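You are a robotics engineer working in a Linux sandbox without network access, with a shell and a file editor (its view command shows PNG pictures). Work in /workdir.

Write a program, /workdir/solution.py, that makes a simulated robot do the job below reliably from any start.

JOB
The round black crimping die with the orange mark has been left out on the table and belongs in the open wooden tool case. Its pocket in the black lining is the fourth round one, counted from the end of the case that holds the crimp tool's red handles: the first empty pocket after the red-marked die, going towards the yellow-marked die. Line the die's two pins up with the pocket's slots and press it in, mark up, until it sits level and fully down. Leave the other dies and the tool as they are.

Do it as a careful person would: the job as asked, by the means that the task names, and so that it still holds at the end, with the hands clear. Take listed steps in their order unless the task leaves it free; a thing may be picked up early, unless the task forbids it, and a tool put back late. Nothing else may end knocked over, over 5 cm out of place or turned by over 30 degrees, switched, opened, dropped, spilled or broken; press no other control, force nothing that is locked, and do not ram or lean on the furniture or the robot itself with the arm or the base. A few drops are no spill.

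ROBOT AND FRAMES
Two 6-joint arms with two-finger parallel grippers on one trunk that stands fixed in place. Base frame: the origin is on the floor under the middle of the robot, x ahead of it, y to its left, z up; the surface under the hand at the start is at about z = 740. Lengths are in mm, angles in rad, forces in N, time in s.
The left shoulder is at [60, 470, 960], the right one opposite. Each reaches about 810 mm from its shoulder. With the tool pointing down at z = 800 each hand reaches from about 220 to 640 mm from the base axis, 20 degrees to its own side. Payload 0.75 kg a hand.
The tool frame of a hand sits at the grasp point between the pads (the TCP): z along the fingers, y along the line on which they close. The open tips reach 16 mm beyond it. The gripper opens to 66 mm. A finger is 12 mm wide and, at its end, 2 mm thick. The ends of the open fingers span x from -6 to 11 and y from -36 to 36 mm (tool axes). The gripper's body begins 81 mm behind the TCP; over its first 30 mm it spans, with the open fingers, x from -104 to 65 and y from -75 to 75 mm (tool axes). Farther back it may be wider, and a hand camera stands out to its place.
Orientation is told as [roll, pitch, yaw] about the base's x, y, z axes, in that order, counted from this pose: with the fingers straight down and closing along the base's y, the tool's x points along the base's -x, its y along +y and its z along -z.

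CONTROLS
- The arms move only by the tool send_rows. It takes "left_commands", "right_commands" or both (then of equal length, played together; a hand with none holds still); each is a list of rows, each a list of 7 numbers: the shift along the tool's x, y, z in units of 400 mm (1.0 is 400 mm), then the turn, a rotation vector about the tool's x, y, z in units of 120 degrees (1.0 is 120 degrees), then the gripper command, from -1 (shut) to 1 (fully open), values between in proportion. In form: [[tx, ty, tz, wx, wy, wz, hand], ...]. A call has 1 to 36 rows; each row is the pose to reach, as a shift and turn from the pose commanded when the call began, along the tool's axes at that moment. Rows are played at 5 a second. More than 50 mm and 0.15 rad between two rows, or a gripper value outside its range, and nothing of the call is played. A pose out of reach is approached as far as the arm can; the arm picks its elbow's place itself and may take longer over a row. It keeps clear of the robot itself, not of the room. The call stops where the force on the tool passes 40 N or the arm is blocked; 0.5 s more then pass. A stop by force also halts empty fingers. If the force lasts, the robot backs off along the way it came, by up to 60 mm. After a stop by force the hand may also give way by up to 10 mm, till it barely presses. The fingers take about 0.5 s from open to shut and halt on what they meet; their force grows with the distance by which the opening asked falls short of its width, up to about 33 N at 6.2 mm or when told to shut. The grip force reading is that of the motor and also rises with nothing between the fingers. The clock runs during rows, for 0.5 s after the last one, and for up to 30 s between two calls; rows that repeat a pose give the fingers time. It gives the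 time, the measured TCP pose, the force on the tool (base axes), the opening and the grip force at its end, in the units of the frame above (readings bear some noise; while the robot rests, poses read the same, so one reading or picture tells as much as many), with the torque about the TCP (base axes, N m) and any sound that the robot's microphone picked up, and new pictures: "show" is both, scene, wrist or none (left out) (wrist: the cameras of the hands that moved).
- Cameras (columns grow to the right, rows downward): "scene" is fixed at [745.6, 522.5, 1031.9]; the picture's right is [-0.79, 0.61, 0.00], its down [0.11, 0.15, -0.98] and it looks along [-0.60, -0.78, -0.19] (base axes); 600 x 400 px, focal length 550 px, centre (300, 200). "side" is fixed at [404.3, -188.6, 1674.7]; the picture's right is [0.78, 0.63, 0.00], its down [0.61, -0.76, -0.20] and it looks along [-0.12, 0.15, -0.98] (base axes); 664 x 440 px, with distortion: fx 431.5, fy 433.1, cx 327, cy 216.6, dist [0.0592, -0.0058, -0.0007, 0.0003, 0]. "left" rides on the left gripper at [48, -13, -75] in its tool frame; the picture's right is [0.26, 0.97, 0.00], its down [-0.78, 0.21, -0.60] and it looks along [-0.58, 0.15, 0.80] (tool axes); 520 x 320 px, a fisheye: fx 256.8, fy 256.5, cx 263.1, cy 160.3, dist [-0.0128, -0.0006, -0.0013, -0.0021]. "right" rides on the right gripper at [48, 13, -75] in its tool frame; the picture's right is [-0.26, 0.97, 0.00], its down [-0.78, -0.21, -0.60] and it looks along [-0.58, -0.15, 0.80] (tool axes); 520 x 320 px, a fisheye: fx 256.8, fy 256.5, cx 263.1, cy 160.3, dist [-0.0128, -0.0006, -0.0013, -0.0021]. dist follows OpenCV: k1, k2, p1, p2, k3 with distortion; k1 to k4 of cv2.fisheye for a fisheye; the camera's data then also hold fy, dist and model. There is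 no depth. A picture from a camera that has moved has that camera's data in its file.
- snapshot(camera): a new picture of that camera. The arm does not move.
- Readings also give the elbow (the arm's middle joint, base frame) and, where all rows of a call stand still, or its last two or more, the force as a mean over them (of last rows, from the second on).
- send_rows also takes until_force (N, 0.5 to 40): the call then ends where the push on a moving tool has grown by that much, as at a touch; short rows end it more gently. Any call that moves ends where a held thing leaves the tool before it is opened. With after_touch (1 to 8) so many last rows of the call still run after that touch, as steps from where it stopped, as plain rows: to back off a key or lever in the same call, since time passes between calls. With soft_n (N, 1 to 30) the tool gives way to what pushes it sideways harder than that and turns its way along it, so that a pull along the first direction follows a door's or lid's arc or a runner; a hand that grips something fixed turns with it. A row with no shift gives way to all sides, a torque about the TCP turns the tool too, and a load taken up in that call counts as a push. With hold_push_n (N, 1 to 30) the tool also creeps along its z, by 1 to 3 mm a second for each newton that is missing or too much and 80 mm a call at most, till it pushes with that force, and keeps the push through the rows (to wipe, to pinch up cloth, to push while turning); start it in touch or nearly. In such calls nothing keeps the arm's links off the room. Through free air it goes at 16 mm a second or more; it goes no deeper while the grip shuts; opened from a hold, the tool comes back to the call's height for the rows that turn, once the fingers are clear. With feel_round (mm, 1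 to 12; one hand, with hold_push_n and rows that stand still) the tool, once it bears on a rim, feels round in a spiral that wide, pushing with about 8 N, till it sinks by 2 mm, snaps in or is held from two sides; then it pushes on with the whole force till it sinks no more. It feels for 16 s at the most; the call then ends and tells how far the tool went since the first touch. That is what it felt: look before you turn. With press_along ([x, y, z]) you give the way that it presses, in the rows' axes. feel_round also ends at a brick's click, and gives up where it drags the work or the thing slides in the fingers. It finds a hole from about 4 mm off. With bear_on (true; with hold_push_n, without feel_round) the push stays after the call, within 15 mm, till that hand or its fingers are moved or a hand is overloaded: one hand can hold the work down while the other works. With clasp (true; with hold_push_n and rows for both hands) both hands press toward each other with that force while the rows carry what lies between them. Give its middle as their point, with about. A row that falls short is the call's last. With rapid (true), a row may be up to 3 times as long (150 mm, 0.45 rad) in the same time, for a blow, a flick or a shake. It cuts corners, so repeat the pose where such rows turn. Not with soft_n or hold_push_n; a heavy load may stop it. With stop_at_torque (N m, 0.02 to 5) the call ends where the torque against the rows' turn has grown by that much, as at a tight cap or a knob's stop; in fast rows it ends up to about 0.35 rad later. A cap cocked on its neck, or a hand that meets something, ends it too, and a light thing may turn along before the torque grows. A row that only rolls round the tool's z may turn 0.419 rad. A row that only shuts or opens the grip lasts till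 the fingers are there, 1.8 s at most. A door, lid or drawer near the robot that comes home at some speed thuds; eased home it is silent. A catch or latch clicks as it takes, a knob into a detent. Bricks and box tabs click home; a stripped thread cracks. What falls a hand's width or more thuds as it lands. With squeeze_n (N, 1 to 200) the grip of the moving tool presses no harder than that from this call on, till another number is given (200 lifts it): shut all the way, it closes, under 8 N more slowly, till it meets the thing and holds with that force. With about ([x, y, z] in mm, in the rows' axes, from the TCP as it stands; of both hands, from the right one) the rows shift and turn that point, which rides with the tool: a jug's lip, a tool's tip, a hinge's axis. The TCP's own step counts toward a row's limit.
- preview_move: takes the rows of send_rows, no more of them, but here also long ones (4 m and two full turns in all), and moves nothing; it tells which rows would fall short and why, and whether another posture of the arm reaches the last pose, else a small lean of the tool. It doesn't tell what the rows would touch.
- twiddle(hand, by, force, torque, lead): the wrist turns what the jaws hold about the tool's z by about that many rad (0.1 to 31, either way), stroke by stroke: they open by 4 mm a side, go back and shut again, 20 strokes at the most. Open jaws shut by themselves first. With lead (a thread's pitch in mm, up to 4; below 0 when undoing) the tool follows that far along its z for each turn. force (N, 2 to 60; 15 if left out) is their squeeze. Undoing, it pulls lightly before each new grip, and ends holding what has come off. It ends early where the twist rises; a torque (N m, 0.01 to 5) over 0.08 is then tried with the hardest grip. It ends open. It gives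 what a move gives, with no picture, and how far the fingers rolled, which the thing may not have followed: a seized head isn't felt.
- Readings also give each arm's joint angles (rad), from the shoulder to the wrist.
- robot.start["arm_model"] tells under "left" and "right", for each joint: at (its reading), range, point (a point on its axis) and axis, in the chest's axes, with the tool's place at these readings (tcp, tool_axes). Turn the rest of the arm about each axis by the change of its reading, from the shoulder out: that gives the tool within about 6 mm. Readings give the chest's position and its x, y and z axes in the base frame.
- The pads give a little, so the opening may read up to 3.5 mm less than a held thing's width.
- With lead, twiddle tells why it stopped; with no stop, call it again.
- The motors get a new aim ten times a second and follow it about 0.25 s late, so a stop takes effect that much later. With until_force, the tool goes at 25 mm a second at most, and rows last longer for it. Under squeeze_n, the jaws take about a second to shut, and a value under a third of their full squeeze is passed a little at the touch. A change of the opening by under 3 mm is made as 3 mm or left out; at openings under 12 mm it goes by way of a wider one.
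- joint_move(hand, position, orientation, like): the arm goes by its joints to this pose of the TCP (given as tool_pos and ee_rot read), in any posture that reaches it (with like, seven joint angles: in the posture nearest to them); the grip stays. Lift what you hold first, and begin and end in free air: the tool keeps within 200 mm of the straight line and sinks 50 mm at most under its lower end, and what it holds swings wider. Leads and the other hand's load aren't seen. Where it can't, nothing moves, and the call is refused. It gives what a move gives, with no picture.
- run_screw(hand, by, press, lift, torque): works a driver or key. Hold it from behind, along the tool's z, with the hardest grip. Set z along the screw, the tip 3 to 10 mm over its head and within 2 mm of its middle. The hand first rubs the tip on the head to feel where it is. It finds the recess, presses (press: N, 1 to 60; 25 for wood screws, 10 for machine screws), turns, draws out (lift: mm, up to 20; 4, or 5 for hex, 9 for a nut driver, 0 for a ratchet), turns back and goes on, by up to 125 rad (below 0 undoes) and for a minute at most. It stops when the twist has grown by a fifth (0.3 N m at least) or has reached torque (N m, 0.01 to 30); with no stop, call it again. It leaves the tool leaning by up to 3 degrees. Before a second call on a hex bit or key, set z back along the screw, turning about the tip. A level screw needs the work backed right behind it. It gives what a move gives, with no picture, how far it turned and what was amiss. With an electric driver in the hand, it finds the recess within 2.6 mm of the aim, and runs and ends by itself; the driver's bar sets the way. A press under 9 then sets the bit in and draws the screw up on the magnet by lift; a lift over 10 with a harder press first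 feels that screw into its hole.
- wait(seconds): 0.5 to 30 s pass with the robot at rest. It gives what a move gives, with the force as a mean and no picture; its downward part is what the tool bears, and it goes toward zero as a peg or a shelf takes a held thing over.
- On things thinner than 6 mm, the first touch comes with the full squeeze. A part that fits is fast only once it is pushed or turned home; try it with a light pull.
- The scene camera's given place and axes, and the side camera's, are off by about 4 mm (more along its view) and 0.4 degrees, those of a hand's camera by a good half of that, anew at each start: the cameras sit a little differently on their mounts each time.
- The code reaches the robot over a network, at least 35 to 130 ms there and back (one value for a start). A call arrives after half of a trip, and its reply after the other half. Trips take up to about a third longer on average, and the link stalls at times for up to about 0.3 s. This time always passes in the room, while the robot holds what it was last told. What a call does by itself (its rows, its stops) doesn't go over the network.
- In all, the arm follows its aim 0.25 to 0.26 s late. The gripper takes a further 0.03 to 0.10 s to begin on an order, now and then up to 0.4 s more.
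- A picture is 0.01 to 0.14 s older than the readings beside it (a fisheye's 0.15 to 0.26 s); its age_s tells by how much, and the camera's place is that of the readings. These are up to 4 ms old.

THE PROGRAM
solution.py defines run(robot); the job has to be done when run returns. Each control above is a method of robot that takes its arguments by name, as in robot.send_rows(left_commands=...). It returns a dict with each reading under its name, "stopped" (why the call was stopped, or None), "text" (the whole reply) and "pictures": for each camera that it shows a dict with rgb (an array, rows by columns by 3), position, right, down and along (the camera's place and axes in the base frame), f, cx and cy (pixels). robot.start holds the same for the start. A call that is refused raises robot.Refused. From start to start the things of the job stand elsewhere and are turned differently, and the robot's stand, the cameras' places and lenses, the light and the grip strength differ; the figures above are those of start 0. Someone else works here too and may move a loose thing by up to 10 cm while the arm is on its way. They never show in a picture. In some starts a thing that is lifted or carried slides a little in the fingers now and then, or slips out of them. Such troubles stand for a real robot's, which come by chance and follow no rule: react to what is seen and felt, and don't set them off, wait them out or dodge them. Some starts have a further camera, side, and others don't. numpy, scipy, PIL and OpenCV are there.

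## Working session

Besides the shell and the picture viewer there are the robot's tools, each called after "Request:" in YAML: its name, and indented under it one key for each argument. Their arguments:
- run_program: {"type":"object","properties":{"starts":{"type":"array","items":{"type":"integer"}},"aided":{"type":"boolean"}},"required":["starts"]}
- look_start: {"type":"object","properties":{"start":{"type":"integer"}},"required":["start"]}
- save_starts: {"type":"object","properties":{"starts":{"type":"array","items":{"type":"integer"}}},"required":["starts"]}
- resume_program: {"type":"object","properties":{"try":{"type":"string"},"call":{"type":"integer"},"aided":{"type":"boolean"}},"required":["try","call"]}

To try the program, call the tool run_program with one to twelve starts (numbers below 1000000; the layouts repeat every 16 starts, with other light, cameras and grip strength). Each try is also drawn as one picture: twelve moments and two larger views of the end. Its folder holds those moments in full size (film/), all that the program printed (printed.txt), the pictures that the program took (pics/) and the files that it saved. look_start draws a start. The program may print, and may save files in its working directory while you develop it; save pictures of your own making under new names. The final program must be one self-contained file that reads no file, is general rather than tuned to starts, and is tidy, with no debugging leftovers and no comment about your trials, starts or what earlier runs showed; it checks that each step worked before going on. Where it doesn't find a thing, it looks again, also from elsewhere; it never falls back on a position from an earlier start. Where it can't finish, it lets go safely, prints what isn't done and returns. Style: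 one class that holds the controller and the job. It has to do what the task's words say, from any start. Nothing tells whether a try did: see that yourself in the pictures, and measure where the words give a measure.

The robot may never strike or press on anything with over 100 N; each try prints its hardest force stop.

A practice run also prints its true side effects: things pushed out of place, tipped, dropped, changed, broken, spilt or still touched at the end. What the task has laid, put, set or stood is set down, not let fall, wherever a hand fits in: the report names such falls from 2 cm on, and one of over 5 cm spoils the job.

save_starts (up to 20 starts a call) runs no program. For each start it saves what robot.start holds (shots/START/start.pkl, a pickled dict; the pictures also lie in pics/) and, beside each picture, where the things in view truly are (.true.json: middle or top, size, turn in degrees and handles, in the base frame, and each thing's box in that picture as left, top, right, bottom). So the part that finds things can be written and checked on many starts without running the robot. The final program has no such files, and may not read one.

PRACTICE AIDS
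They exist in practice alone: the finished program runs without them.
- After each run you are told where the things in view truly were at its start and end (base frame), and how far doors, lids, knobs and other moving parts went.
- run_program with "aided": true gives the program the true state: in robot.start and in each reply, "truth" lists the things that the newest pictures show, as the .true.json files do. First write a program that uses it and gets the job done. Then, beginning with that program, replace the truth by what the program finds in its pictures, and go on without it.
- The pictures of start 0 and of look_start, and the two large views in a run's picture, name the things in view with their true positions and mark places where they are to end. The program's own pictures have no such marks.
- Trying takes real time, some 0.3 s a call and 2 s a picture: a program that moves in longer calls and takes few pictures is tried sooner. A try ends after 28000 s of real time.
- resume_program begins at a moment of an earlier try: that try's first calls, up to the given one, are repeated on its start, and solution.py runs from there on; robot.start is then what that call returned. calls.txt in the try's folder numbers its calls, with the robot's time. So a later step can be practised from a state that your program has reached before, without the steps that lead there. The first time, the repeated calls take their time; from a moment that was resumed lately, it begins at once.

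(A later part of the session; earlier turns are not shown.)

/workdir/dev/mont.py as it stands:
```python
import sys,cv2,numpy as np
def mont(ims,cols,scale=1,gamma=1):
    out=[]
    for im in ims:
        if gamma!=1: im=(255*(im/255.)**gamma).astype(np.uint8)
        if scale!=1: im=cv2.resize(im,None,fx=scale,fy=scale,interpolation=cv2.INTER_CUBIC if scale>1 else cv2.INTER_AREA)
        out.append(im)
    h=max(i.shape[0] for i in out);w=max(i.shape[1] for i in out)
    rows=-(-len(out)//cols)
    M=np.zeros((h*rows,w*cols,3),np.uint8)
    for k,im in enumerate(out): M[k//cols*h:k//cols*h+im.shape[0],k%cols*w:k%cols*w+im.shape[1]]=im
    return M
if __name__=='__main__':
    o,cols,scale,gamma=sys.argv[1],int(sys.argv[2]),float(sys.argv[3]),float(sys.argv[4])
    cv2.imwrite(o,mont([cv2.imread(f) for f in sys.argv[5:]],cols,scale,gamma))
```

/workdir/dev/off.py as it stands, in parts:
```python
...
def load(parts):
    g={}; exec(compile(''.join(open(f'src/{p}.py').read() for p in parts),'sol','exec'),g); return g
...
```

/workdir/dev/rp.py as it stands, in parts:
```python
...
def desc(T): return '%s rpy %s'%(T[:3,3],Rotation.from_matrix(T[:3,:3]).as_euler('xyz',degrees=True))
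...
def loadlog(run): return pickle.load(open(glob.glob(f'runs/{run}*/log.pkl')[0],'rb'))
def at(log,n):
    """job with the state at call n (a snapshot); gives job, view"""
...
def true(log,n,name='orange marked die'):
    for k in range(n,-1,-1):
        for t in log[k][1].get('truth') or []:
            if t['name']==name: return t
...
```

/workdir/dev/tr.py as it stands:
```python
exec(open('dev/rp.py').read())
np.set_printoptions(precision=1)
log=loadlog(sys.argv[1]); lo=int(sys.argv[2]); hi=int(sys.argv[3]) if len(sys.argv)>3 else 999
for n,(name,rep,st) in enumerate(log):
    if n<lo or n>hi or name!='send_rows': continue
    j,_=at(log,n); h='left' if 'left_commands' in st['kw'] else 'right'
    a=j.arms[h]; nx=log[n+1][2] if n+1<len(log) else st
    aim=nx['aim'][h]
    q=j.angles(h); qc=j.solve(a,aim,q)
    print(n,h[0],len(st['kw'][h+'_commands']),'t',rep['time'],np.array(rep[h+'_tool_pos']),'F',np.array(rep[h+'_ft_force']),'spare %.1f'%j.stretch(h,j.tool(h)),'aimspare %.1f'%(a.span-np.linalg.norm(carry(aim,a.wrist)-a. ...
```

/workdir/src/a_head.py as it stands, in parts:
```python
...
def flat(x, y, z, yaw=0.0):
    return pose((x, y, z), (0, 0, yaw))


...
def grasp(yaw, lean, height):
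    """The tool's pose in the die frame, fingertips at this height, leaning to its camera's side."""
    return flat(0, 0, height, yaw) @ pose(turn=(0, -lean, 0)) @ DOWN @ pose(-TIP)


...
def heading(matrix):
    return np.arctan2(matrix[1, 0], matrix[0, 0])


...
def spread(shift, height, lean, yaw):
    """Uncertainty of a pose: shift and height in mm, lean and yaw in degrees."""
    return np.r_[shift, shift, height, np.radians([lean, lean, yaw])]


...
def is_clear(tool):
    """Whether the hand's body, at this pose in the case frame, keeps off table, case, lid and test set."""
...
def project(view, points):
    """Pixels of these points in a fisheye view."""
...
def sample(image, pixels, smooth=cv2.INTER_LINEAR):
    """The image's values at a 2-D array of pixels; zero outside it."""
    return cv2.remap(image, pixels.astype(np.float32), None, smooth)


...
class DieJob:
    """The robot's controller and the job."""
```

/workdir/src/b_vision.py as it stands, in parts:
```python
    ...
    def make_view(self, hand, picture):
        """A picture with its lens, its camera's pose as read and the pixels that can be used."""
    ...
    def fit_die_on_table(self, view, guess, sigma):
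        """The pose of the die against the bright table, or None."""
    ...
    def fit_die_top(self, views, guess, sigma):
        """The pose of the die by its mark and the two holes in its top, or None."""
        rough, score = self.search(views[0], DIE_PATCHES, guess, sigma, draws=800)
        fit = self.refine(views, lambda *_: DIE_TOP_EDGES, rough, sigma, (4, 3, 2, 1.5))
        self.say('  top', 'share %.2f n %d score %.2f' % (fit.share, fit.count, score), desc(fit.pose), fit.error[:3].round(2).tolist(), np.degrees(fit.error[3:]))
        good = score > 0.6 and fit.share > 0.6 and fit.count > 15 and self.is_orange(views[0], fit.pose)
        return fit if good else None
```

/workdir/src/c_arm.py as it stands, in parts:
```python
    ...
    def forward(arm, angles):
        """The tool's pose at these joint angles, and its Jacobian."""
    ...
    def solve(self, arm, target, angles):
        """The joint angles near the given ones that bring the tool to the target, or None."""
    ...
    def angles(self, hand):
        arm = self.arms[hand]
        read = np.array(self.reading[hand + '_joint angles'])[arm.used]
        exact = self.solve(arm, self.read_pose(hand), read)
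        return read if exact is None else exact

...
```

```bash
cd /workdir && python3 - <<'E'
import json,glob
for f in sorted(glob.glob('shots/0/pics/*.true.json'))[:4]:
    d=json.load(open(f)); print(f,[k for k in d])
    for t in d['things']:
        if 'die' in t['name']: print('  ',t)
    for k in d:
        if k!='things': print(k,d[k])
E
tail -30 runs/008_start1/printed.txt | cut -c1-200; ls runs/008_start1 runs/008_start1/film
```

```text
shots/0/pics/000_left.true.json ['time_s', 'things']
   {'name': 'orange marked die', 'centre': [461.0, -288.0, 746.0], 'size': [30.0, 54.0, 12.0], 'yaw': -53.0, 'tilt': 0, 'foot_top_z': [740.0, 752.0], 'box': [52, 81, 74, 110]}
   {'name': 'fourth die pocket', 'top': [390.0, 77.0, 751.0], 'size': [33.0, 30.0], 'yaw': -90.0}
   {'name': 'red marked die', 'centre': [391.0, 113.0, 757.0], 'size': [30.0, 54.0, 12.0], 'yaw': -90.0, 'tilt': 0, 'foot_top_z': [751.0, 763.0], 'box': [257, 83, 277, 115]}
   {'name': 'yellow marked die', 'centre': [390.0, 2.0, 757.0], 'size': [30.0, 54.0, 12.0], 'yaw': -90.0, 'tilt': 0, 'foot_top_z': [751.0, 763.0], 'box': [188, 67, 210, 100]}
   {'name': 'locator die', 'centre': [382.0, -37.0, 757.0], 'size': [30.0, 40.0, 12.0], 'yaw': -90.0, 'tilt': 0, 'foot_top_z': [751.0, 763.0], 'box': [166, 62, 187, 87]}
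time_s 0.0
shots/0/pics/000_right.true.json ['time_s', 'things']
   {'name': 'orange marked die', 'centre': [461.0, -288.0, 746.0], 'size': [30.0, 54.0, 12.0], 'yaw': -53.0, 'tilt': 0, 'foot_top_z': [740.0, 752.0], 'box': [298, 42, 328, 67]}
   {'name': 'fourth die pocket', 'top': [390.0, 77.0, 751.0], 'size': [33.0, 30.0], 'yaw': -90.0}
   {'name': 'red marked die', 'centre': [391.0, 113.0, 757.0], 'size': [30.0, 54.0, 12.0], 'yaw': -90.0, 'tilt': 0, 'foot_top_z': [751.0, 763.0], 'box': [476, -31, 508, 12]}
   {'name': 'yellow marked die', 'centre': [390.0, 2.0, 757.0], 'size': [30.0, 54.0, 12.0], 'yaw': -90.0, 'tilt': 0, 'foot_top_z': [751.0, 763.0], 'box': [442, -32, 473, 9]}
   {'name': 'locator die', 'centre': [382.0, -37.0, 757.0], 'size': [30.0, 40.0, 12.0], 'yaw': -90.0, 'tilt': 0, 'foot_top_z': [751.0, 763.0], 'box': [426, -31, 455, 2]}
time_s 0.0
shots/0/pics/000_scene.true.json ['time_s', 'things']
   {'name': 'orange marked die', 'centre': [461.0, -288.0, 746.0], 'size': [30.0, 54.0, 12.0], 'yaw': -53.0, 'tilt': 0, 'foot_top_z': [740.0, 752.0], 'box': [123, 274, 146, 290]}
   {'name': 'fourth die pocket', 'top': [390.0, 77.0, 751.0], 'size': [33.0, 30.0], 'yaw': -90.0}
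   {'name': 'red marked die', 'centre': [391.0, 113.0, 757.0], 'size': [30.0, 54.0, 12.0], 'yaw': -90.0, 'tilt': 0, 'foot_top_z': [751.0, 763.0], 'box': [314, 346, 355, 369]}
   {'name': 'yellow marked die', 'centre': [390.0, 2.0, 757.0], 'size': [30.0, 54.0, 12.0], 'yaw': -90.0, 'tilt': 0, 'foot_top_z': [751.0, 763.0], 'box': [259, 314, 295, 327]}
   {'name': 'locator die', 'centre': [382.0, -37.0, 757.0], 'size': [30.0, 40.0, 12.0], 'yaw': -90.0, 'tilt': 0, 'foot_top_z': [751.0, 763.0], 'box': [248, 304, 276, 316]}
time_s 0.0
shots/0/pics/000_side.true.json ['time_s', 'things']
   {'name': 'orange marked die', 'centre': [461.0, -288.0, 746.0], 'size': [30.0, 54.0, 12.0], 'yaw': -53.0, 'tilt': 0, 'foot_top_z': [740.0, 752.0], 'box': [304, 353, 330, 369]}
   {'name': 'fourth die pocket', 'top': [390.0, 77.0, 751.0], 'size': [33.0, 30.0], 'yaw': -90.0}
   {'name': 'red marked die', 'centre': [391.0, 113.0, 757.0], 'size': [30.0, 54.0, 12.0], 'yaw': -90.0, 'tilt': 0, 'foot_top_z': [751.0, 763.0], 'box': [397, 183, 418, 200]}
   {'name': 'yellow marked die', 'centre': [390.0, 2.0, 757.0], 'size': [30.0, 54.0, 12.0], 'yaw': -90.0, 'tilt': 0, 'foot_top_z': [751.0, 763.0], 'box': [365, 221, 387, 239]}
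   {'name': 'locator die', 'centre': [382.0, -37.0, 757.0], 'size': [30.0, 40.0, 12.0], 'yaw': -90.0, 'tilt': 0, 'foot_top_z': [751.0, 763.0], 'box': [354, 234, 373, 251]}
time_s 0.0
left_tool_pos: [392.7, 173.8, 779.2]
left_ee_rot: [-0.049, 0.007, -0.005]
left_ft_force: [-4.7, 5.6, 26.4]
left_mean force: [-6.33, 6.07, 23.66]
left_moment: [0.46, 0.57, -0.08]
left_opening: 0.0
left_gripper_force: 25.4
left_joint angles: [0.709, 0.585, 0.0, 1.709, 0.058, 0.822, 0.665]
left_elbow: [222.9, 330.0, 1177.0]
right_tool_pos: [330.9, -328.9, 1021.5]
right_ee_rot: [0.023, -0.134, -0.004]
right_ft_force: [-2.7, -1.0, 0.0]
right_mean force: [-2.77, -1.63, 0.22]
right_moment: [0.03, 0.04, 0.01]
right_opening: 63.2
right_gripper_force: 0.2
right_joint angles: [0.51, -0.25, 0.0, 1.976, -0.047, 1.29, 0.52]
right_elbow: [44.9, -477.9, 1265.0]
left joints allow a turn about the tool's z of: [3.665, -2.269]
chest position: [-0.6, -0.0, 959.8]
chest axes: [[1.0, 0.0, 0.0004], [0.0, 1.0, 0.0], [-0.0004, 0.0, 1.0]]
155 case left [388.6 175.2 762. ] rpy [0. 0. 0.] share 0.83 n 231 score 0.75 err [ 2.  -1.2] -1.4 tip [ 2.  -1.6  0.1]
   TRUE 156 [387.0, 178.0, 757.0] 90.0 0 [751.0, 763.0]
161 case left [387.4 174.8 762. ] rpy [ 0.   0.  -0.3] share 0.90 n 329 score 0.83 err [ 2.2 -1.2] -1.7 tip [-1.9  1.8 56.3]
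161   top share 1.00 n 51 score 0.87 [-3.8  0.5 -5.3] rpy [-1.1  2.9 -1. ] [0.86, 0.58, 1.68] [2.8 2.2 0.8]
163 case left [387.8 174.9 762. ] rpy [ 0.   0.  -0.2] share 0.90 n 304 score 0.81 err [ 2.2 -1.3] -1.9 tip [ -9.4 -18.9  38.5]
165 case left [388.2 175.1 762. ] rpy [0. 0. 0.] share 0.90 n 261 score 0.80 err [ 2.1 -1.1] -2.1 tip [-9.  35.7 42.4]
165   top share 1.00 n 102 score 0.87 [ -1.    1.  -11.2] rpy [-1.8 -2.3 -1.4] [0.28, 0.37, 0.29] [1.9 1.2 0.7]
165 DIE [ -1.    1.  -11.2] rpy [-1.8 -2.3 -1.4]
The die sits level and fully down in its pocket.
runs/008_start1:
calls.txt
film
film.png
log.pkl
pics
printed.txt
solution.py

runs/008_start1/film:
00_0s.png
01_21s.png
02_35s.png
03_53s.png
04_69s.png
05_80s.png
06_99s.png
07_112s.png
08_133s.png
09_156s.png
10_176s.png
11_207s.png
```

```bash
cd /workdir && cat > dev/v3.py <<'E'
exec(open('dev/rp.py').read())
ims=[]
for i in range(16):
    st=pickle.load(open(f'shots/{i}/start.pkl','rb'))
    T={}
    for f in glob.glob(f'shots/{i}/pics/*.true.json'):
        for t in json.load(open(f))['things']: T[t['name']]=t
    d=T['orange marked die']
    j=DieJob(SimpleNamespace(start=st)); out=[]
    for h in ('left','right'):
        v=j.make_view(h,st['pictures'][h])
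        p=project(v,np.array(d['centre']))
        if not(0<p[0]<520 and 0<p[1]<320): continue
        f=j.fit_die_on_table(v,flat(*d['centre'][:2],740,np.radians(d['yaw']-90)),spread(15,10,2,10))
        out.append(None if f is None else (round(np.degrees(heading(f.pose))),round(f.share,2)))
    print(i,d['centre'],d['yaw'],T['red marked die']['yaw'],T['yellow marked die']['yaw'],T['fourth die pocket']['yaw'],out)
E
python3 dev/v3.py; python3 dev/mont.py ov.png 1 2.5 0.5 $(ls runs/008_start1/pics/*left.png | tail -2)
```

```text
0 [461.0, -288.0, 746.0] -53.0 -90.0 -90.0 -90.0 [None, (-138, np.float64(0.93))]
1 [513.0, -208.0, 746.0] 55.0 -90.0 -90.0 -90.0 [None, (-39, np.float64(0.96))]
2 [608.0, -224.0, 746.0] 135.0 -90.0 -90.0 -90.0 [None, (49, np.float64(0.89))]
3 [564.0, -249.0, 746.0] -39.0 -90.0 -90.0 -90.0 [None, (-131, np.float64(0.95))]
4 [550.0, -267.0, 746.0] -70.0 -90.0 -90.0 -90.0 [None, (-160, np.float64(0.91))]
5 [479.0, -172.0, 746.0] -8.0 -90.0 -90.0 -90.0 [(-98, np.float64(0.71)), (-98, np.float64(0.87))]
6 [542.0, -311.0, 746.0] 168.0 -90.0 -90.0 -90.0 [None, None]
7 [563.0, -268.0, 746.0] 108.0 -90.0 -90.0 -90.0 [None, None]
8 [525.0, -298.0, 746.0] 45.0 -90.0 -90.0 -90.0 [None, (-43, np.float64(0.94))]
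9 [536.0, -300.0, 746.0] -14.0 -90.0 -90.0 -90.0 [None, (-111, np.float64(0.85))]
10 [569.0, -142.0, 746.0] 6.0 -90.0 -90.0 -90.0 [None, (-87, np.float64(0.83))]
11 [672.0, -260.0, 746.0] 162.0 -90.0 -90.0 -90.0 [None, (76, np.float64(0.85))]
12 [484.0, -271.0, 746.0] 149.0 -90.0 -90.0 -90.0 [None, (63, np.float64(0.94))]
13 [552.0, -218.0, 746.0] -76.0 -90.0 -90.0 -90.0 [None, (-167, np.float64(0.85))]
14 [529.0, -262.0, 746.0] 29.0 -90.0 -90.0 -90.0 [None, (-61, np.float64(0.82))]
15 [582.0, -238.0, 746.0] -95.0 -90.0 -90.0 -90.0 [None, (176, np.float64(0.88))]
```

View /workdir/ov.png

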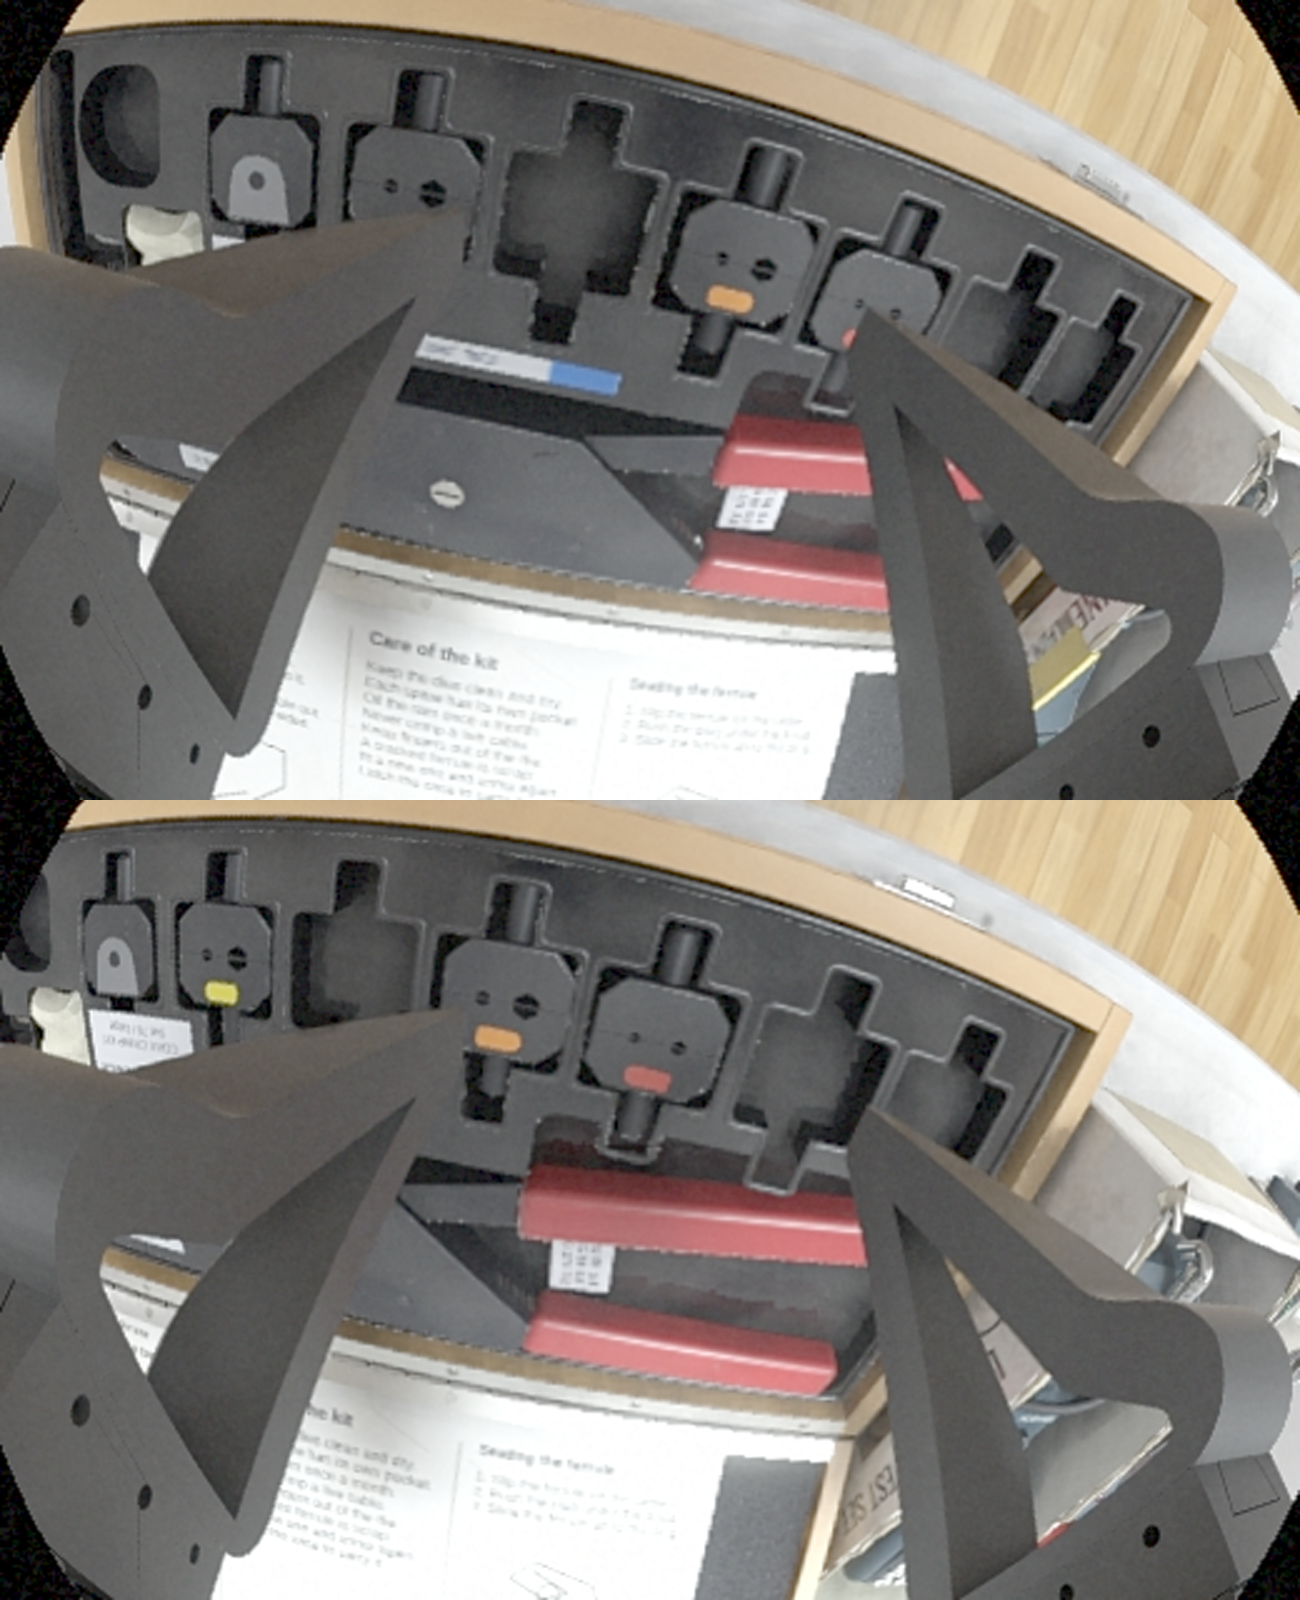

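```bash
cd /workdir && python3 dev/tr.py 008 72 135 | cut -c1-230; cat dev/plan.py >/dev/null; python3 - <<'E'
exec(open('dev/rp.py').read())
log=loadlog('008'); j,_=at(log,85)
for h in j.arms: print(h,np.degrees(j.arms[h].limits).round().tolist(), j.arms[h].span)
a=j.arms['left']; print(j.forward(a,j.angles('left'))[1][:3].round())
E
```

```text
72 l 13 t 105.5 [391.1 174.6 801. ] F [ 13.2 -10.8  -6.2] spare 160.9 aimspare 164.2 q [40.2 31.3 96.7  4.2 51.9 36.3] lead [  1 -30  16  -2 -11   0] op 28.7 
74 l 7 t 107.7 [391.7 174.8 790.7] F [ 2.7 -2.4  4.5] spare 163.3 aimspare 165.9 q [40.4 32.3 97.4  3.8 49.7 36.7] lead [  4   9  12 -10  -7  11] op 28.7 
75 l 2 t 108.7 [390.4 176.3 787.9] F [ 5.2 -2.5  4.4] spare 164.1 aimspare 166.0 q [40.5 32.5 97.6  3.1 49.6 37.4] lead [ 1  9  9 -1 -4  3] op 28.7 
76 l 2 t 109.7 [389.6 176.8 787.6] F [-6.8  5.6  2.7] spare 164.4 aimspare 163.9 q [40.5 32.5 97.7  3.2 49.7 37.3] lead [ 1 10 -3  6  0 -4] op 28.7 
78 l 2 t 110.9 [389.5 176.4 787.6] F [-4.5  3.9  3. ] spare 164.3 aimspare 164.2 q [40.5 32.5 97.6  3.4 49.7 37.5] lead [ 3 10  0  0 -1  5] op 28.7 
79 l 2 t 111.8 [390.1 176.5 787.5] F [-3.4  3.9  3.2] spare 164.1 aimspare 164.2 q [40.5 32.6 97.6  3.2 49.6 37.7] lead [ 2  9  1 -1 -1  1] op 28.7 
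80 l 2 t 112.8 [389.7 176.2 787.4] F [-4.7  4.7  3.3] spare 163.9 aimspare 164.2 q [40.6 32.6 97.6  3.3 49.7 37.8] lead [ 2  8  1  4 -2 -6] op 28.7 
82 l 2 t 114.0 [389.4 175.7 787.4] F [-4.   4.5  2.2] spare 164.2 aimspare 163.8 q [40.6 32.6 97.6  3.3 49.6 37.6] lead [ 2  8 -2  3  3 -4] op 28.7 
83 l 2 t 115.0 [389.4 175.6 787.2] F [-3.8  4.1  3. ] spare 164.1 aimspare 163.8 q [40.6 32.6 97.6  3.3 49.6 37.6] lead [ 1  8 -2  3  4 -4] op 28.7 
84 l 2 t 116.0 [389.4 175.6 787.2] F [0.4 0.4 2.6] spare 164.1 aimspare 163.8 q [40.6 32.6 97.6  3.3 49.6 37.6] lead [ 1  7 -2  3  4 -4] op 28.7 
86 l 7 t 118.2 [391.9 172.5 783.9] F [-3.8  1.4 12.9] spare 163.9 aimspare 164.0 q [40.6 33.1 97.5  3.8 48.2 37.3] lead [-4 24  0 -2 -7 -3] op 28.7 
88 l 4 t 119.7 [390.6 177.2 785.5] F [ 2.  -1.  -9.9] spare 163.9 aimspare 163.7 q [40.4 32.9 97.5  3.1 49.5 37.6] lead [ -2 -29  -1   1   3   0] op 28.7 
89 l 3 t 120.9 [389.6 176.7 785.9] F [ 6.1 -5.1 -6.9] spare 163.6 aimspare 163.7 q [40.4 32.9 97.5  3.5 49.8 37.2] lead [  3 -29   0   2   0  -2] op 28.7 
90 l 2 t 121.9 [389.8 176.3 786.7] F [ 7.4 -6.4 -7.5] spare 163.6 aimspare 163.7 q [40.5 32.8 97.5  3.5 49.8 37.3] lead [  2 -27   1  -4   0   4] op 28.7 
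92 l 2 t 123.1 [390.1 176.2 787. ] F [ 2.5 -1.2 -6.6] spare 163.8 aimspare 163.7 q [40.6 32.7 97.5  3.2 49.7 37.6] lead [  2 -27   0  -1  -4  -1] op 28.7 
93 l 2 t 124.0 [389.7 175.5 787.1] F [ 5.8 -4.4 -8.4] spare 163.4 aimspare 163.6 q [40.6 32.7 97.4  3.3 49.8 37.3] lead [  1 -28   1   5   0  -3] op 28.7 
94 l 2 t 125.0 [388.5 174.5 787.5] F [ 9.9 -9.2 -8. ] spare 163.6 aimspare 166.1 q [40.7 32.7 97.5  3.6 49.8 37.4] lead [ -1 -27  12   0  -2   2] op 28.7 
96 l 2 t 126.2 [389.7 175.8 787.3] F [ 11.9 -11.3  -6.2] spare 163.5 aimspare 166.0 q [40.5 32.7 97.4  3.6 49.8 37.2] lead [ -1 -27  12  -6  -7   5] op 28.7 
97 l 2 t 127.2 [389.4 176.  787.1] F [ 13.  -10.4  -6.3] spare 163.9 aimspare 166.0 q [40.5 32.7 97.5  3.6 49.7 37.2] lead [  3 -27  10  -6  -6   6] op 28.7 
98 l 2 t 128.2 [389.2 174.9 787.6] F [ 2.6 -2.5 -6.6] spare 164.1 aimspare 163.9 q [40.8 32.6 97.6  3.1 49.5 37.7] lead [ -2 -25  -1   2  -2  -3] op 28.7 
100 l 2 t 129.4 [389.1 175.8 788. ] F [ 1.6 -1.  -8.2] spare 164.2 aimspare 163.7 q [40.5 32.5 97.6  3.7 49.7 37.1] lead [ -2 -24  -2  -2   3   0] op 28.7 
101 l 2 t 130.3 [389.6 176.  788.3] F [ 1.7 -0.7 -7.8] spare 163.9 aimspare 163.7 q [40.6 32.5 97.6  3.2 49.8 37.5] lead [  1 -23  -1  -2   2   1] op 28.7 
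103 l 8 t 132.8 [389.5 175.3 778.8] F [ 4.1 -1.9  9.2] spare 165.0 aimspare 166.7 q [40.7 33.6 97.9  3.2 48.2 37.3] lead [-2 14  8  8 -4 -5] op 28.7 
105 l 4 t 134.5 [389.6 174.7 778.6] F [-1.1  0.1  7.5] spare 165.1 aimspare 166.7 q [40.6 33.6 97.9  3.7 48.  36.7] lead [ 0 14  8 -2 -1  5] op 38.6 
106 l 7 t 136.5 [387.9 175.8 805.5] F [-3.7  2.2 -9.3] spare 164.1 aimspare 163.2 q [40.6 30.2 97.6  3.6 51.9 37. ] lead [  0 -28  -5  -5   5   3] op 38.6 
107 r 3 t 137.7 [ 330.3 -329.5 1024.9] F [11.   5.   1.9] spare 223.8 aimspare 226.8 q [ 29.1 -14.9 113.1  -2.6  74.   29.4] lead [  5 -19  13  -7  -2  11] op 63.2 
108 l 4 t 139.1 [387.3 176.8 838.7] F [-1.4  1.1 -9.8] spare 160.6 aimspare 158.6 q [40.6 26.4 96.6  3.4 56.6 37.3] lead [  1 -25 -10  -3   8   3] op 38.6 
109 l 3 t 140.2 [390.3 176.  840.9] F [-12.4  10.8   0.5] spare 157.2 aimspare 155.5 q [40.6 26.7 95.7  2.9 57.4 39. ] lead [ 2 14 -9 -4  1  4] op 38.6 
110 l 4 t 141.8 [390.7 176.2 841. ] F [-7.   6.5  1.9] spare 156.9 aimspare 155.5 q [40.6 26.7 95.6  2.6 57.5 39.3] lead [ 1 13 -7  1 -1 -2] op 65.5 
112 l 3 t 143.3 [382.6 151.5 819.5] F [-9.3  9.8  3.2] spare 150.2 aimspare 149.2 q [43.5 30.6 93.7  3.  55.3 41.7] lead [ 2 12 -5  2 -5  1] op 65.5 
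114 l 5 t 145.1 [382.9 208.3 819.7] F [ 12.8 -10.1  -4.5] spare 187.7 aimspare 189.8 q [ 37.8  24.8 103.9   3.2  50.8  35.6] lead [ -8 -24  10   5  -2 -13] op 65.5 
116 l 4 t 146.7 [389.8 175.1 809.2] F [-11.9  10.1   1.2] spare 163.6 aimspare 160.7 q [40.8 29.8 97.5  2.9 51.9 38.8] lead [  1  14 -14  -5  14   3] op 65.5 
117 l 4 t 148.5 [390.1 174.7 809.1] F [-12.1  10.    1.4] spare 161.4 aimspare 160.7 q [40.8 30.2 96.8  2.7 52.7 39.2] lead [ 0  8 -3 -1  0 -4] op 0.0 
118 l 6 t 150.3 [391.1 173.5 791.1] F [0.8 0.2 5.6] spare 161.2 aimspare 163.2 q [40.8 32.5 96.8  2.9 50.5 39.1] lead [ 0  8 10  4 -6 -9] op 0.0 
119 l 3 t 151.5 [392.1 172.3 793.4] F [ 12.7 -10.1  -5.3] spare 161.2 aimspare 163.2 q [40.8 32.2 96.8  3.1 50.3 38.5] lead [  1 -28  10   0  -6   1] op 0.0 
120 l 2 t 152.4 [392.7 172.7 794.3] F [ 11.8 -10.4  -5.2] spare 161.6 aimspare 163.2 q [40.7 32.1 96.9  3.1 50.2 38.7] lead [  3 -26   8  -7  -4   6] op 0.0 
122 l 5 t 154.2 [392.4 171.2 788.2] F [ 4.1 -3.   4.8] spare 161.8 aimspare 163.1 q [40.9 32.8 97.   2.9 49.1 39. ] lead [-1 14  6  6 -1  1] op 0.0 
123 l 3 t 155.4 [392.5 173.5 784.3] F [-0.1 -0.9  4.2] spare 162.1 aimspare 163.1 q [40.6 33.3 97.1  3.4 49.  38.2] lead [-1 14  5 -2  1  5] op 0.0 
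124 l 2 t 156.3 [390.2 174.6 783.2] F [-3.1  2.6  3.3] spare 162.2 aimspare 163.1 q [40.9 33.4 97.1  2.8 49.5 39.1] lead [-1 12  4  2 -2 -2] op 0.0 
126 l 3 t 157.7 [390.7 173.9 783.2] F [ 7.2 -4.3 -6.2] spare 162.3 aimspare 163.2 q [40.8 33.4 97.1  3.  49.3 39. ] lead [ -1 -22   4   4  -6  -5] op 0.0 
128 l 5 t 159.4 [390.7 173.3 779.7] F [-6.9  4.5 11. ] spare 162.3 aimspare 163.7 q [40.8 33.8 97.1  3.3 48.7 38.6] lead [ -4  20   6   1 -17  -3] op 0.0 
130 l 20 t 164.2 [393.3 172.5 779.3] F [-6.2  4.5 24.6] spare 162.1 aimspare 163.7 q [40.6 33.9 97.1  3.3 48.1 38.5] lead [-2 18  7  1 -6 -3] op 0.0 
132 l 7 t 166.3 [387.1 181.5 818.1] F [-2.8  1.1 -8.7] spare 159.1 aimspare 159.1 q [40.2 29.4 96.2  3.1 56.4 38.6] lead [0 0 0 0 0 0] op 0.0 
133 r 3 t 167.5 [ 329.3 -329.5 1020.9] F [-7.  -4.2 -2. ] spare 225.5 aimspare 224.4 q [ 29.2 -14.6 113.5  -2.7  73.9  29.8] lead [ 3 13 -4 -6 -3  4] op 63.2 
134 l 4 t 168.9 [392.1 177.7 849.9] F [-2.   0.3 -9.1] spare 153.9 aimspare 153.3 q [40.2 26.1 94.7  2.9 59.4 38.7] lead [ 0  1 -3 -1  6  3] op 0.0 
135 l 3 t 170.1 [389.5 179.3 842.2] F [ 1.2 -0.5  3.7] spare 153.9 aimspare 155.9 q [40.2 27.1 94.7  3.1 59.7 39. ] lead [ 1 38 10  1  2  0] op 0.0 
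left [[-175.0, 175.0], [-104.0, 70.0], [2.0, 178.0], [-175.0, 175.0], [-105.0, 126.0], [-175.0, 175.0]] 605.8674060370381
right [[-175.0, 175.0], [-104.0, 70.0], [2.0, 178.0], [-175.0, 175.0], [-105.0, 126.0], [-175.0, 175.0]] 605.7912500058193
[[-294. -131. -298.  -94. -156.   -0.]
 [-330.  112.  256. -119.  124.    0.]
 [  -0. -442. -230.    7.   -1.   -0.]]
```

```bash
cd /workdir && cat > dev/k.py <<'E'
exec(open('dev/rp.py').read())
for run in ('008','006','007_start10','007_start11'):
  log=loadlog(run)
  for h in ('left','right'):
    L=[];Tq=[]
    for n,(name,rep,st) in enumerate(log[:-1]):
        if name!='send_rows' or h+'_commands' not in st['kw'] or 'hold_push_n' in st['kw'] or rep['stopped']: continue
        j,_=at(log,n); a=j.arms[h]; q=j.angles(h); qc=j.solve(a,log[n+1][2]['aim'][h],q)
        if qc is None: continue
        J=j.forward(a,q)[1]
        L.append(qc-q); Tq.append(J.T@np.r_[rep[h+'_ft_force'],1000*np.array(rep[h+'_moment'])]/1000)
    if len(L)<10: continue
    L=np.array(L);Tq=np.array(Tq)
    print(run,h,len(L),[ (round(np.polyfit(L[:,k],Tq[:,k],1)[0]),round(np.corrcoef(L[:,k],Tq[:,k])[0,1],2)) for k in range(6)])
E
python3 dev/k.py
```

```text
008 left 79 [(-46, np.float64(-0.34)), (-51, np.float64(-0.51)), (-358, np.float64(-0.81)), (-12, np.float64(-0.32)), (81, np.float64(0.2)), (2, np.float64(0.16))]
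008 right 32 [(-88, np.float64(-0.43)), (-77, np.float64(-0.48)), (-360, np.float64(-0.68)), (-3, np.float64(-0.16)), (51, np.float64(0.12)), (0, np.float64(-0.04))]
006 right 12 [(-118, np.float64(-0.6)), (-75, np.float64(-0.56)), (-139, np.float64(-0.28)), (-12, np.float64(-0.43)), (-195, np.float64(-0.47)), (2, np.float64(0.33))]Traceback (most recent call last):
  File "/workdir/dev/k.py", line 3, in <module>
    log=loadlog(run)
  File "<string>", line 10, in loadlog
IndexError: list index out of range
```

```bash
cd /workdir && cat > dev/k.py <<'E'
exec(open('dev/rp.py').read())
from scipy.stats import theilslopes
for run in ('008',):
  log=loadlog(run)
  for h in ('left','right'):
    L=[];Tq=[]
    for n,(name,rep,st) in enumerate(log[:129]):
        if name!='send_rows' or h+'_commands' not in st['kw'] or 'hold_push_n' in st['kw'] or rep['stopped']: continue
        j,_=at(log,n); a=j.arms[h]; q=j.angles(h); qc=j.solve(a,log[n+1][2]['aim'][h],q)
        if qc is None: continue
        J=j.forward(a,q)[1]
        L.append(qc-q); Tq.append(J.T@np.r_[rep[h+'_ft_force'],1000*np.array(rep[h+'_moment'])]/1000)
    L=np.array(L);Tq=np.array(Tq)
    print(run,h,len(L),[ (round(theilslopes(Tq[:,k],L[:,k])[0]),float(round(np.corrcoef(L[:,k],Tq[:,k])[0,1],2))) for k in range(6)])
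    if h=='left': print(np.c_[L[-30:,1:3]*1000,Tq[-30:,1:3]].round(1).T)
E
python3 dev/k.py
```

```text
008 left 58 [(-55, -0.35), (-61, -0.55), (-415, -0.85), (-17, -0.35), (147, 0.26), (3, 0.22)]
[[ 23.7 -28.8 -28.7 -26.9 -27.4 -28.1 -26.8 -27.1 -26.6 -24.9 -23.9 -22.9  14.2  13.9 -28.2 -25.2  13.6  12.8  12.4 -24.5  14.4   8.3   7.8 -27.6 -26.2  14.2  13.9  11.6 -21.7  19.7]
 [  0.4  -0.9   0.4   0.5  -0.1   1.1  12.   12.   10.3  -1.   -2.5  -1.1   8.4   7.9  -4.6  -9.8  -8.5  -6.6  -5.2   9.5 -14.3  -3.3  10.    9.8   8.1   6.1   4.7   4.2   4.4   6.5]
 [ -4.7   3.6   2.    1.9   2.8   2.8   0.9   0.2   0.3   2.6   3.    3.   -4.5  -3.3   4.4   4.2   1.4   0.4   0.8  -0.1   1.5   1.4  -2.2  -0.   -0.1  -2.7  -2.1  -1.1   1.3  -3. ]
 [ -1.1   1.1  -1.2  -1.8   0.8  -0.6  -3.8  -4.7  -4.7   0.4   0.8   0.9  -3.5  -1.5   3.5   2.8   5.5   3.1   4.5  -4.9   5.3   5.3  -1.1  -4.7  -4.7  -2.8  -1.3   0.5  -1.8   1.2]]
008 right 30 [(-85, -0.44), (-71, -0.49), (-389, -0.7), (-5, -0.15), (56, 0.15), (0, -0.05)]
```

```bash
cd /workdir && cat > dev/v4.py <<'E'
exec(open('dev/rp.py').read())
pts=np.array(list(product(np.arange(-44,126,5),np.arange(-210,146,5),[0.])),np.float32)
for i in range(16):
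    st=pickle.load(open(f'shots/{i}/start.pkl','rb'))
    T={}
    for f in glob.glob(f'shots/{i}/pics/*.true.json'):
        for t in json.load(open(f))['things']: T[t['name']]=t
    c=np.array(T['red marked die']['centre'])-[1,36,-5]
    j=DieJob(SimpleNamespace(start=st)); v=j.make_view('left',st['pictures']['left'])
    ok=sample(v.free,project(v,pts+c)[None],cv2.INTER_NEAREST)[0]>0
    print(i,c,v.tool[:3,3],ok.mean().round(2),end=' | ')
    j.calibrated={'left'}; v=j.make_view('left',st['pictures']['left'])
    for x,y,h,lean in ((0,-40,140,.5),(0,-40,200,0),(60,-40,200,0),(60,-40,200,.3),(40,-40,160,.3),(60,-60,160,.5)):
        tool=flat(x,y,0)@grasp(0,lean,h); v.camera=tool@j.mount['left']
        ok=sample(v.free,project(v,pts)[None],cv2.INTER_NEAREST)[0]>0
        print(ok.mean().round(2),is_clear(tool),end=', ')
    print()
log=loadlog('008')
for n in (68,73,77,85,104):
    j,v=at(log,n); h=v.hand
    held=log[n+2][2]['more']['held'].get(h,None)
    if held is None: held=j.held[h]
    v.camera=j.mount[h]
    f=j.fit_die_top([v],held,np.r_[2,.5,2,np.radians([.5,4,.5])]); print(n,desc(held))
for n in (38,41,43,45):
    j,v=at(log,n); h=v.hand; held=j.held[h]; v.camera=j.mount[h]
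    f=j.fit_die_top([v],held,np.r_[2,.5,2,np.radians([.5,4,.5])]); print(n,desc(held))
E
python3 dev/v4.py
```

```text
0 [390.  77. 762.] [ 281.    72.9 1063.6] 0.75 | 0.65 True, 0.84 True, 0.68 True, 0.34 True, 0.54 True, 0.27 True, 
1 [390. 177. 762.] [382.2 169.  977.2] 0.81 | 0.65 True, 0.84 True, 0.68 True, 0.34 True, 0.54 True, 0.26 True, 
2 [440. 127. 762.] [ 341.9   93.4 1032.4] 0.74 | 0.65 True, 0.85 True, 0.69 True, 0.35 True, 0.55 True, 0.27 True, 
3 [440. 127. 762.] [ 282.8   64.1 1052.3] 0.74 | 0.65 True, 0.85 True, 0.68 True, 0.34 True, 0.55 True, 0.27 True, 
4 [390. 127. 762.] [ 279.2   79.8 1064.9] 0.77 | 0.65 True, 0.85 True, 0.68 True, 0.35 True, 0.55 True, 0.27 True, 
5 [440. 177. 762.] [377.9 178.1 995.9] 0.75 | 0.66 True, 0.85 True, 0.69 True, 0.35 True, 0.55 True, 0.27 True, 
6 [440.  77. 762.] [ 280.6   72.9 1048.2] 0.66 | 0.66 True, 0.85 True, 0.69 True, 0.35 True, 0.55 True, 0.27 True, 
7 [440.  77. 762.] [ 284.5   57.1 1057. ] 0.71 | 0.66 True, 0.85 True, 0.69 True, 0.35 True, 0.55 True, 0.27 True, 
8 [440. 127. 762.] [ 336.5  110.9 1013.2] 0.7 | 0.65 True, 0.84 True, 0.68 True, 0.34 True, 0.55 True, 0.27 True, 
9 [440. 127. 762.] [400.2 120.5 964.1] 0.74 | 0.65 True, 0.84 True, 0.68 True, 0.34 True, 0.55 True, 0.27 True, 
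10 [490. 177. 762.] [ 370.8  193.3 1003.6] 0.64 | 0.65 True, 0.85 True, 0.68 True, 0.34 True, 0.55 True, 0.27 True, 
11 [490.  77. 762.] [333.1 121.  995.5] 0.53 | 0.66 True, 0.85 True, 0.69 True, 0.35 True, 0.55 True, 0.27 True, 
12 [440.  77. 762.] [339.3 101.8 989.1] 0.64 | 0.65 True, 0.85 True, 0.68 True, 0.34 True, 0.55 True, 0.27 True, 
13 [390. 127. 762.] [ 335.6  113.6 1047.7] 0.84 | 0.65 True, 0.84 True, 0.68 True, 0.34 True, 0.55 True, 0.27 True, 
14 [490.  77. 762.] [ 350.6   49.9 1011.5] 0.67 | 0.65 True, 0.84 True, 0.69 True, 0.35 True, 0.55 True, 0.27 True, 
15 [490. 127. 762.] [ 345.7   76.7 1005.7] 0.68 | 0.65 True, 0.85 True, 0.69 True, 0.35 True, 0.55 True, 0.27 True, 
  top share 1.00 n 57 score 0.87 [ 1.82  0.04 21.97] rpy [179.93  -2.77 179.2 ] [0.56, 0.16, 0.75] [0.45 1.01 0.36]
68 [ 1.48 -0.28 21.45] rpy [-179.93    0.2   179.01]
  top share 0.98 n 56 score 0.80 [ 1.55  0.06 22.36] rpy [179.98  -2.54 179.12] [0.58, 0.16, 0.78] [0.45 1.04 0.36]
73 [ 1.48 -0.28 21.45] rpy [-179.93    0.2   179.01]
  top share 0.98 n 56 score 0.81 [ 1.71  0.02 22.14] rpy [179.94  -2.76 179.06] [0.56, 0.16, 0.76] [0.45 1.02 0.36]
77 [ 1.48 -0.28 21.45] rpy [-179.93    0.2   179.01]
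  top share 0.95 n 54 score 0.80 [ 1.8   0.03 22.03] rpy [179.91  -2.81 179.13] [0.58, 0.16, 0.78] [0.45 1.03 0.36]
85 [ 1.48 -0.28 21.45] rpy [-179.93    0.2   179.01]
  top share 0.98 n 56 score 0.80 [ 1.64  0.06 22.23] rpy [179.89  -2.55 179.18] [0.56, 0.16, 0.75] [0.45 1.04 0.36]
104 [ 1.48 -0.28 21.45] rpy [-179.93    0.2   179.01]
  top share 1.00 n 57 score 0.87 [ 3.54 -1.4  19.34] rpy [160.82   1.04 -89.2 ] [0.43, 0.16, 0.6] [0.43 0.68 0.36]
38 [ 4.32 -1.3  18.43] rpy [158.79   1.03 -89.68]
  top share 0.96 n 55 score 0.87 [ 3.64 -1.39 19.33] rpy [160.42   1.01 -89.15] [0.43, 0.16, 0.6] [0.43 0.69 0.36]
41 [ 4.32 -1.3  18.43] rpy [158.79   1.03 -89.68]
  top share 1.00 n 57 score 0.87 [ 3.48 -1.42 19.51] rpy [160.65   0.98 -89.06] [0.41, 0.16, 0.59] [0.43 0.67 0.36]
43 [ 4.32 -1.3  18.43] rpy [158.79   1.03 -89.68]
  top share 1.00 n 57 score 0.86 [ 3.58 -1.44 19.18] rpy [158.84   0.89 -89.05] [0.43, 0.17, 0.61] [0.43 0.67 0.37]
45 [ 4.32 -1.3  18.43] rpy [158.79   1.03 -89.68]
```

```bash
cd /workdir && ls shots/11/pics shots/2/pics; python3 dev/mont.py ov.png 2 1.5 1 shots/11/pics/000_scene.png shots/11/pics/000_right.png shots/2/pics/000_right.png shots/8/pics/000_right.png; python3 - <<'E'
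import json,glob
T={}
for f in glob.glob('shots/11/pics/*.true.json')+glob.glob('shots/14/pics/*.true.json'):
    for t in json.load(open(f))['things']: T[t['name']]=t
for t in T.values(): print({k:v for k,v in t.items() if k!='box'})
E
```

```text
shots/11/pics:
000_left.json
000_left.png
000_left.true.json
000_right.json
000_right.png
000_right.true.json
000_scene.json
000_scene.png
000_scene.true.json
000_side.json
000_side.png
000_side.true.json

shots/2/pics:
000_left.json
000_left.png
000_left.true.json
000_right.json
000_right.png
000_right.true.json
000_scene.json
000_scene.png
000_scene.true.json
000_side.json
000_side.png
000_side.true.json
{'name': 'orange marked die', 'centre': [529.0, -262.0, 746.0], 'size': [30.0, 54.0, 12.0], 'yaw': 29.0, 'tilt': 0, 'foot_top_z': [740.0, 752.0]}
{'name': 'fourth die pocket', 'top': [490.0, 77.0, 751.0], 'size': [33.0, 30.0], 'yaw': -90.0}
{'name': 'red marked die', 'centre': [491.0, 113.0, 757.0], 'size': [30.0, 54.0, 12.0], 'yaw': -90.0, 'tilt': 0, 'foot_top_z': [751.0, 763.0]}
{'name': 'small hex key', 'centre': [493.0, -102.0, 752.0], 'size': [19.0, 54.0, 3.0], 'yaw': -90.0, 'tilt': 0, 'foot_top_z': [751.0, 754.0]}
{'name': 'yellow marked die', 'centre': [490.0, 2.0, 757.0], 'size': [30.0, 54.0, 12.0], 'yaw': -90.0, 'tilt': 0, 'foot_top_z': [751.0, 763.0]}
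{'name': 'crimp tool handle', 'centre': [539.0, 133.0, 759.0], 'moves': 'turns', 'axis': [0.0, 0.0, -1.0], 'pivot': [555.0, 46.0, 759.0], 'now': -0.0, 'shut_open': [0.0, 13.0]}
{'name': 'crimp tool case', 'centre': [527.0, 44.0, 755.0], 'size': [360.0, 180.0, 30.0], 'yaw': -90.0, 'tilt': 0, 'foot_top_z': [740.0, 770.0]}
{'name': 'spare screw packet', 'centre': [517.0, -72.0, 757.0], 'size': [27.0, 28.0, 13.0], 'yaw': -90.0, 'tilt': 0, 'foot_top_z': [751.0, 764.0]}
{'name': 'locator die', 'centre': [482.0, -37.0, 757.0], 'size': [30.0, 40.0, 12.0], 'yaw': -90.0, 'tilt': 0, 'foot_top_z': [751.0, 763.0]}
{'name': 'crimp gauge', 'centre': [566.0, 110.0, 753.0], 'size': [18.0, 24.0, 4.0], 'yaw': -84.0, 'tilt': 0, 'foot_top_z': [751.0, 755.0]}
{'name': 'test phone cord', 'centre': [525.0, 279.0, 769.0], 'corners': [[565.0, 248.0, 777.0], [570.0, 316.0, 782.0], [481.0, 315.0, 762.0], [480.0, 249.0, 747.0]], 'top_z': 782.0}
{'name': 'crimp ram', 'centre': [555.0, -55.0, 758.0], 'moves': 'slides', 'axis': [0.0, -1.0, 0.0], 'now': -0.0, 'shut_open': [0.0, 4.0]}
{'name': 'red jumper wire', 'centre': [531.0, 261.0, 745.0], 'corners': [[601.0, 238.0, 745.0], [489.0, 308.0, 745.0], [492.0, 260.0, 745.0], [601.0, 238.0, 745.0]], 'top_z': 745.0}
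{'name': 'crimp tool', 'centre': [572.0, 45.0, 759.0], 'size': [314.0, 58.0, 16.0], 'yaw': -90.0, 'tilt': 0, 'foot_top_z': [751.0, 767.0]}
{'name': 'phone hook switch', 'centre': [600.0, 290.0, 780.0], 'moves': 'slides', 'axis': [0.0, -1.0, 0.0], 'now': 0.0, 'shut_open': [0.0, 8.0]}
{'name': 'phone carton', 'centre': [593.0, 279.0, 775.0], 'size': [102.0, 247.0, 70.0], 'yaw': -90.0, 'tilt': 0, 'foot_top_z': [740.0, 810.0]}
{'name': 'instruction sheet', 'centre': [686.0, 34.0, 824.0], 'corners': [[742.0, -108.0, 876.0], [742.0, 176.0, 876.0], [630.0, 176.0, 772.0], [630.0, -108.0, 773.0]], 'top_z': 876.0, 'own_corners': [[742.0, -108.0, 876.0], [742.0, 176.0, 876.0], [630.0, 176.0, 772.0], [630.0, -108.0, 773.0]], 'lies_open': 0.76}
{'name': 'case lid', 'centre': [692.0, 44.0, 821.0], 'handles': [[755.0, 45.0, 882.0]], 'moves': 'turns', 'axis': [0.0, 1.0, 0.0], 'pivot': [618.0, 45.0, 770.0], 'now': 137.0, 'shut_open': [0.0, 137.0]}
{'name': 'test phone', 'centre': [601.0, 286.0, 771.0], 'size': [58.0, 214.0, 57.0], 'yaw': -90.0, 'tilt': 0, 'foot_top_z': [743.0, 800.0]}
```

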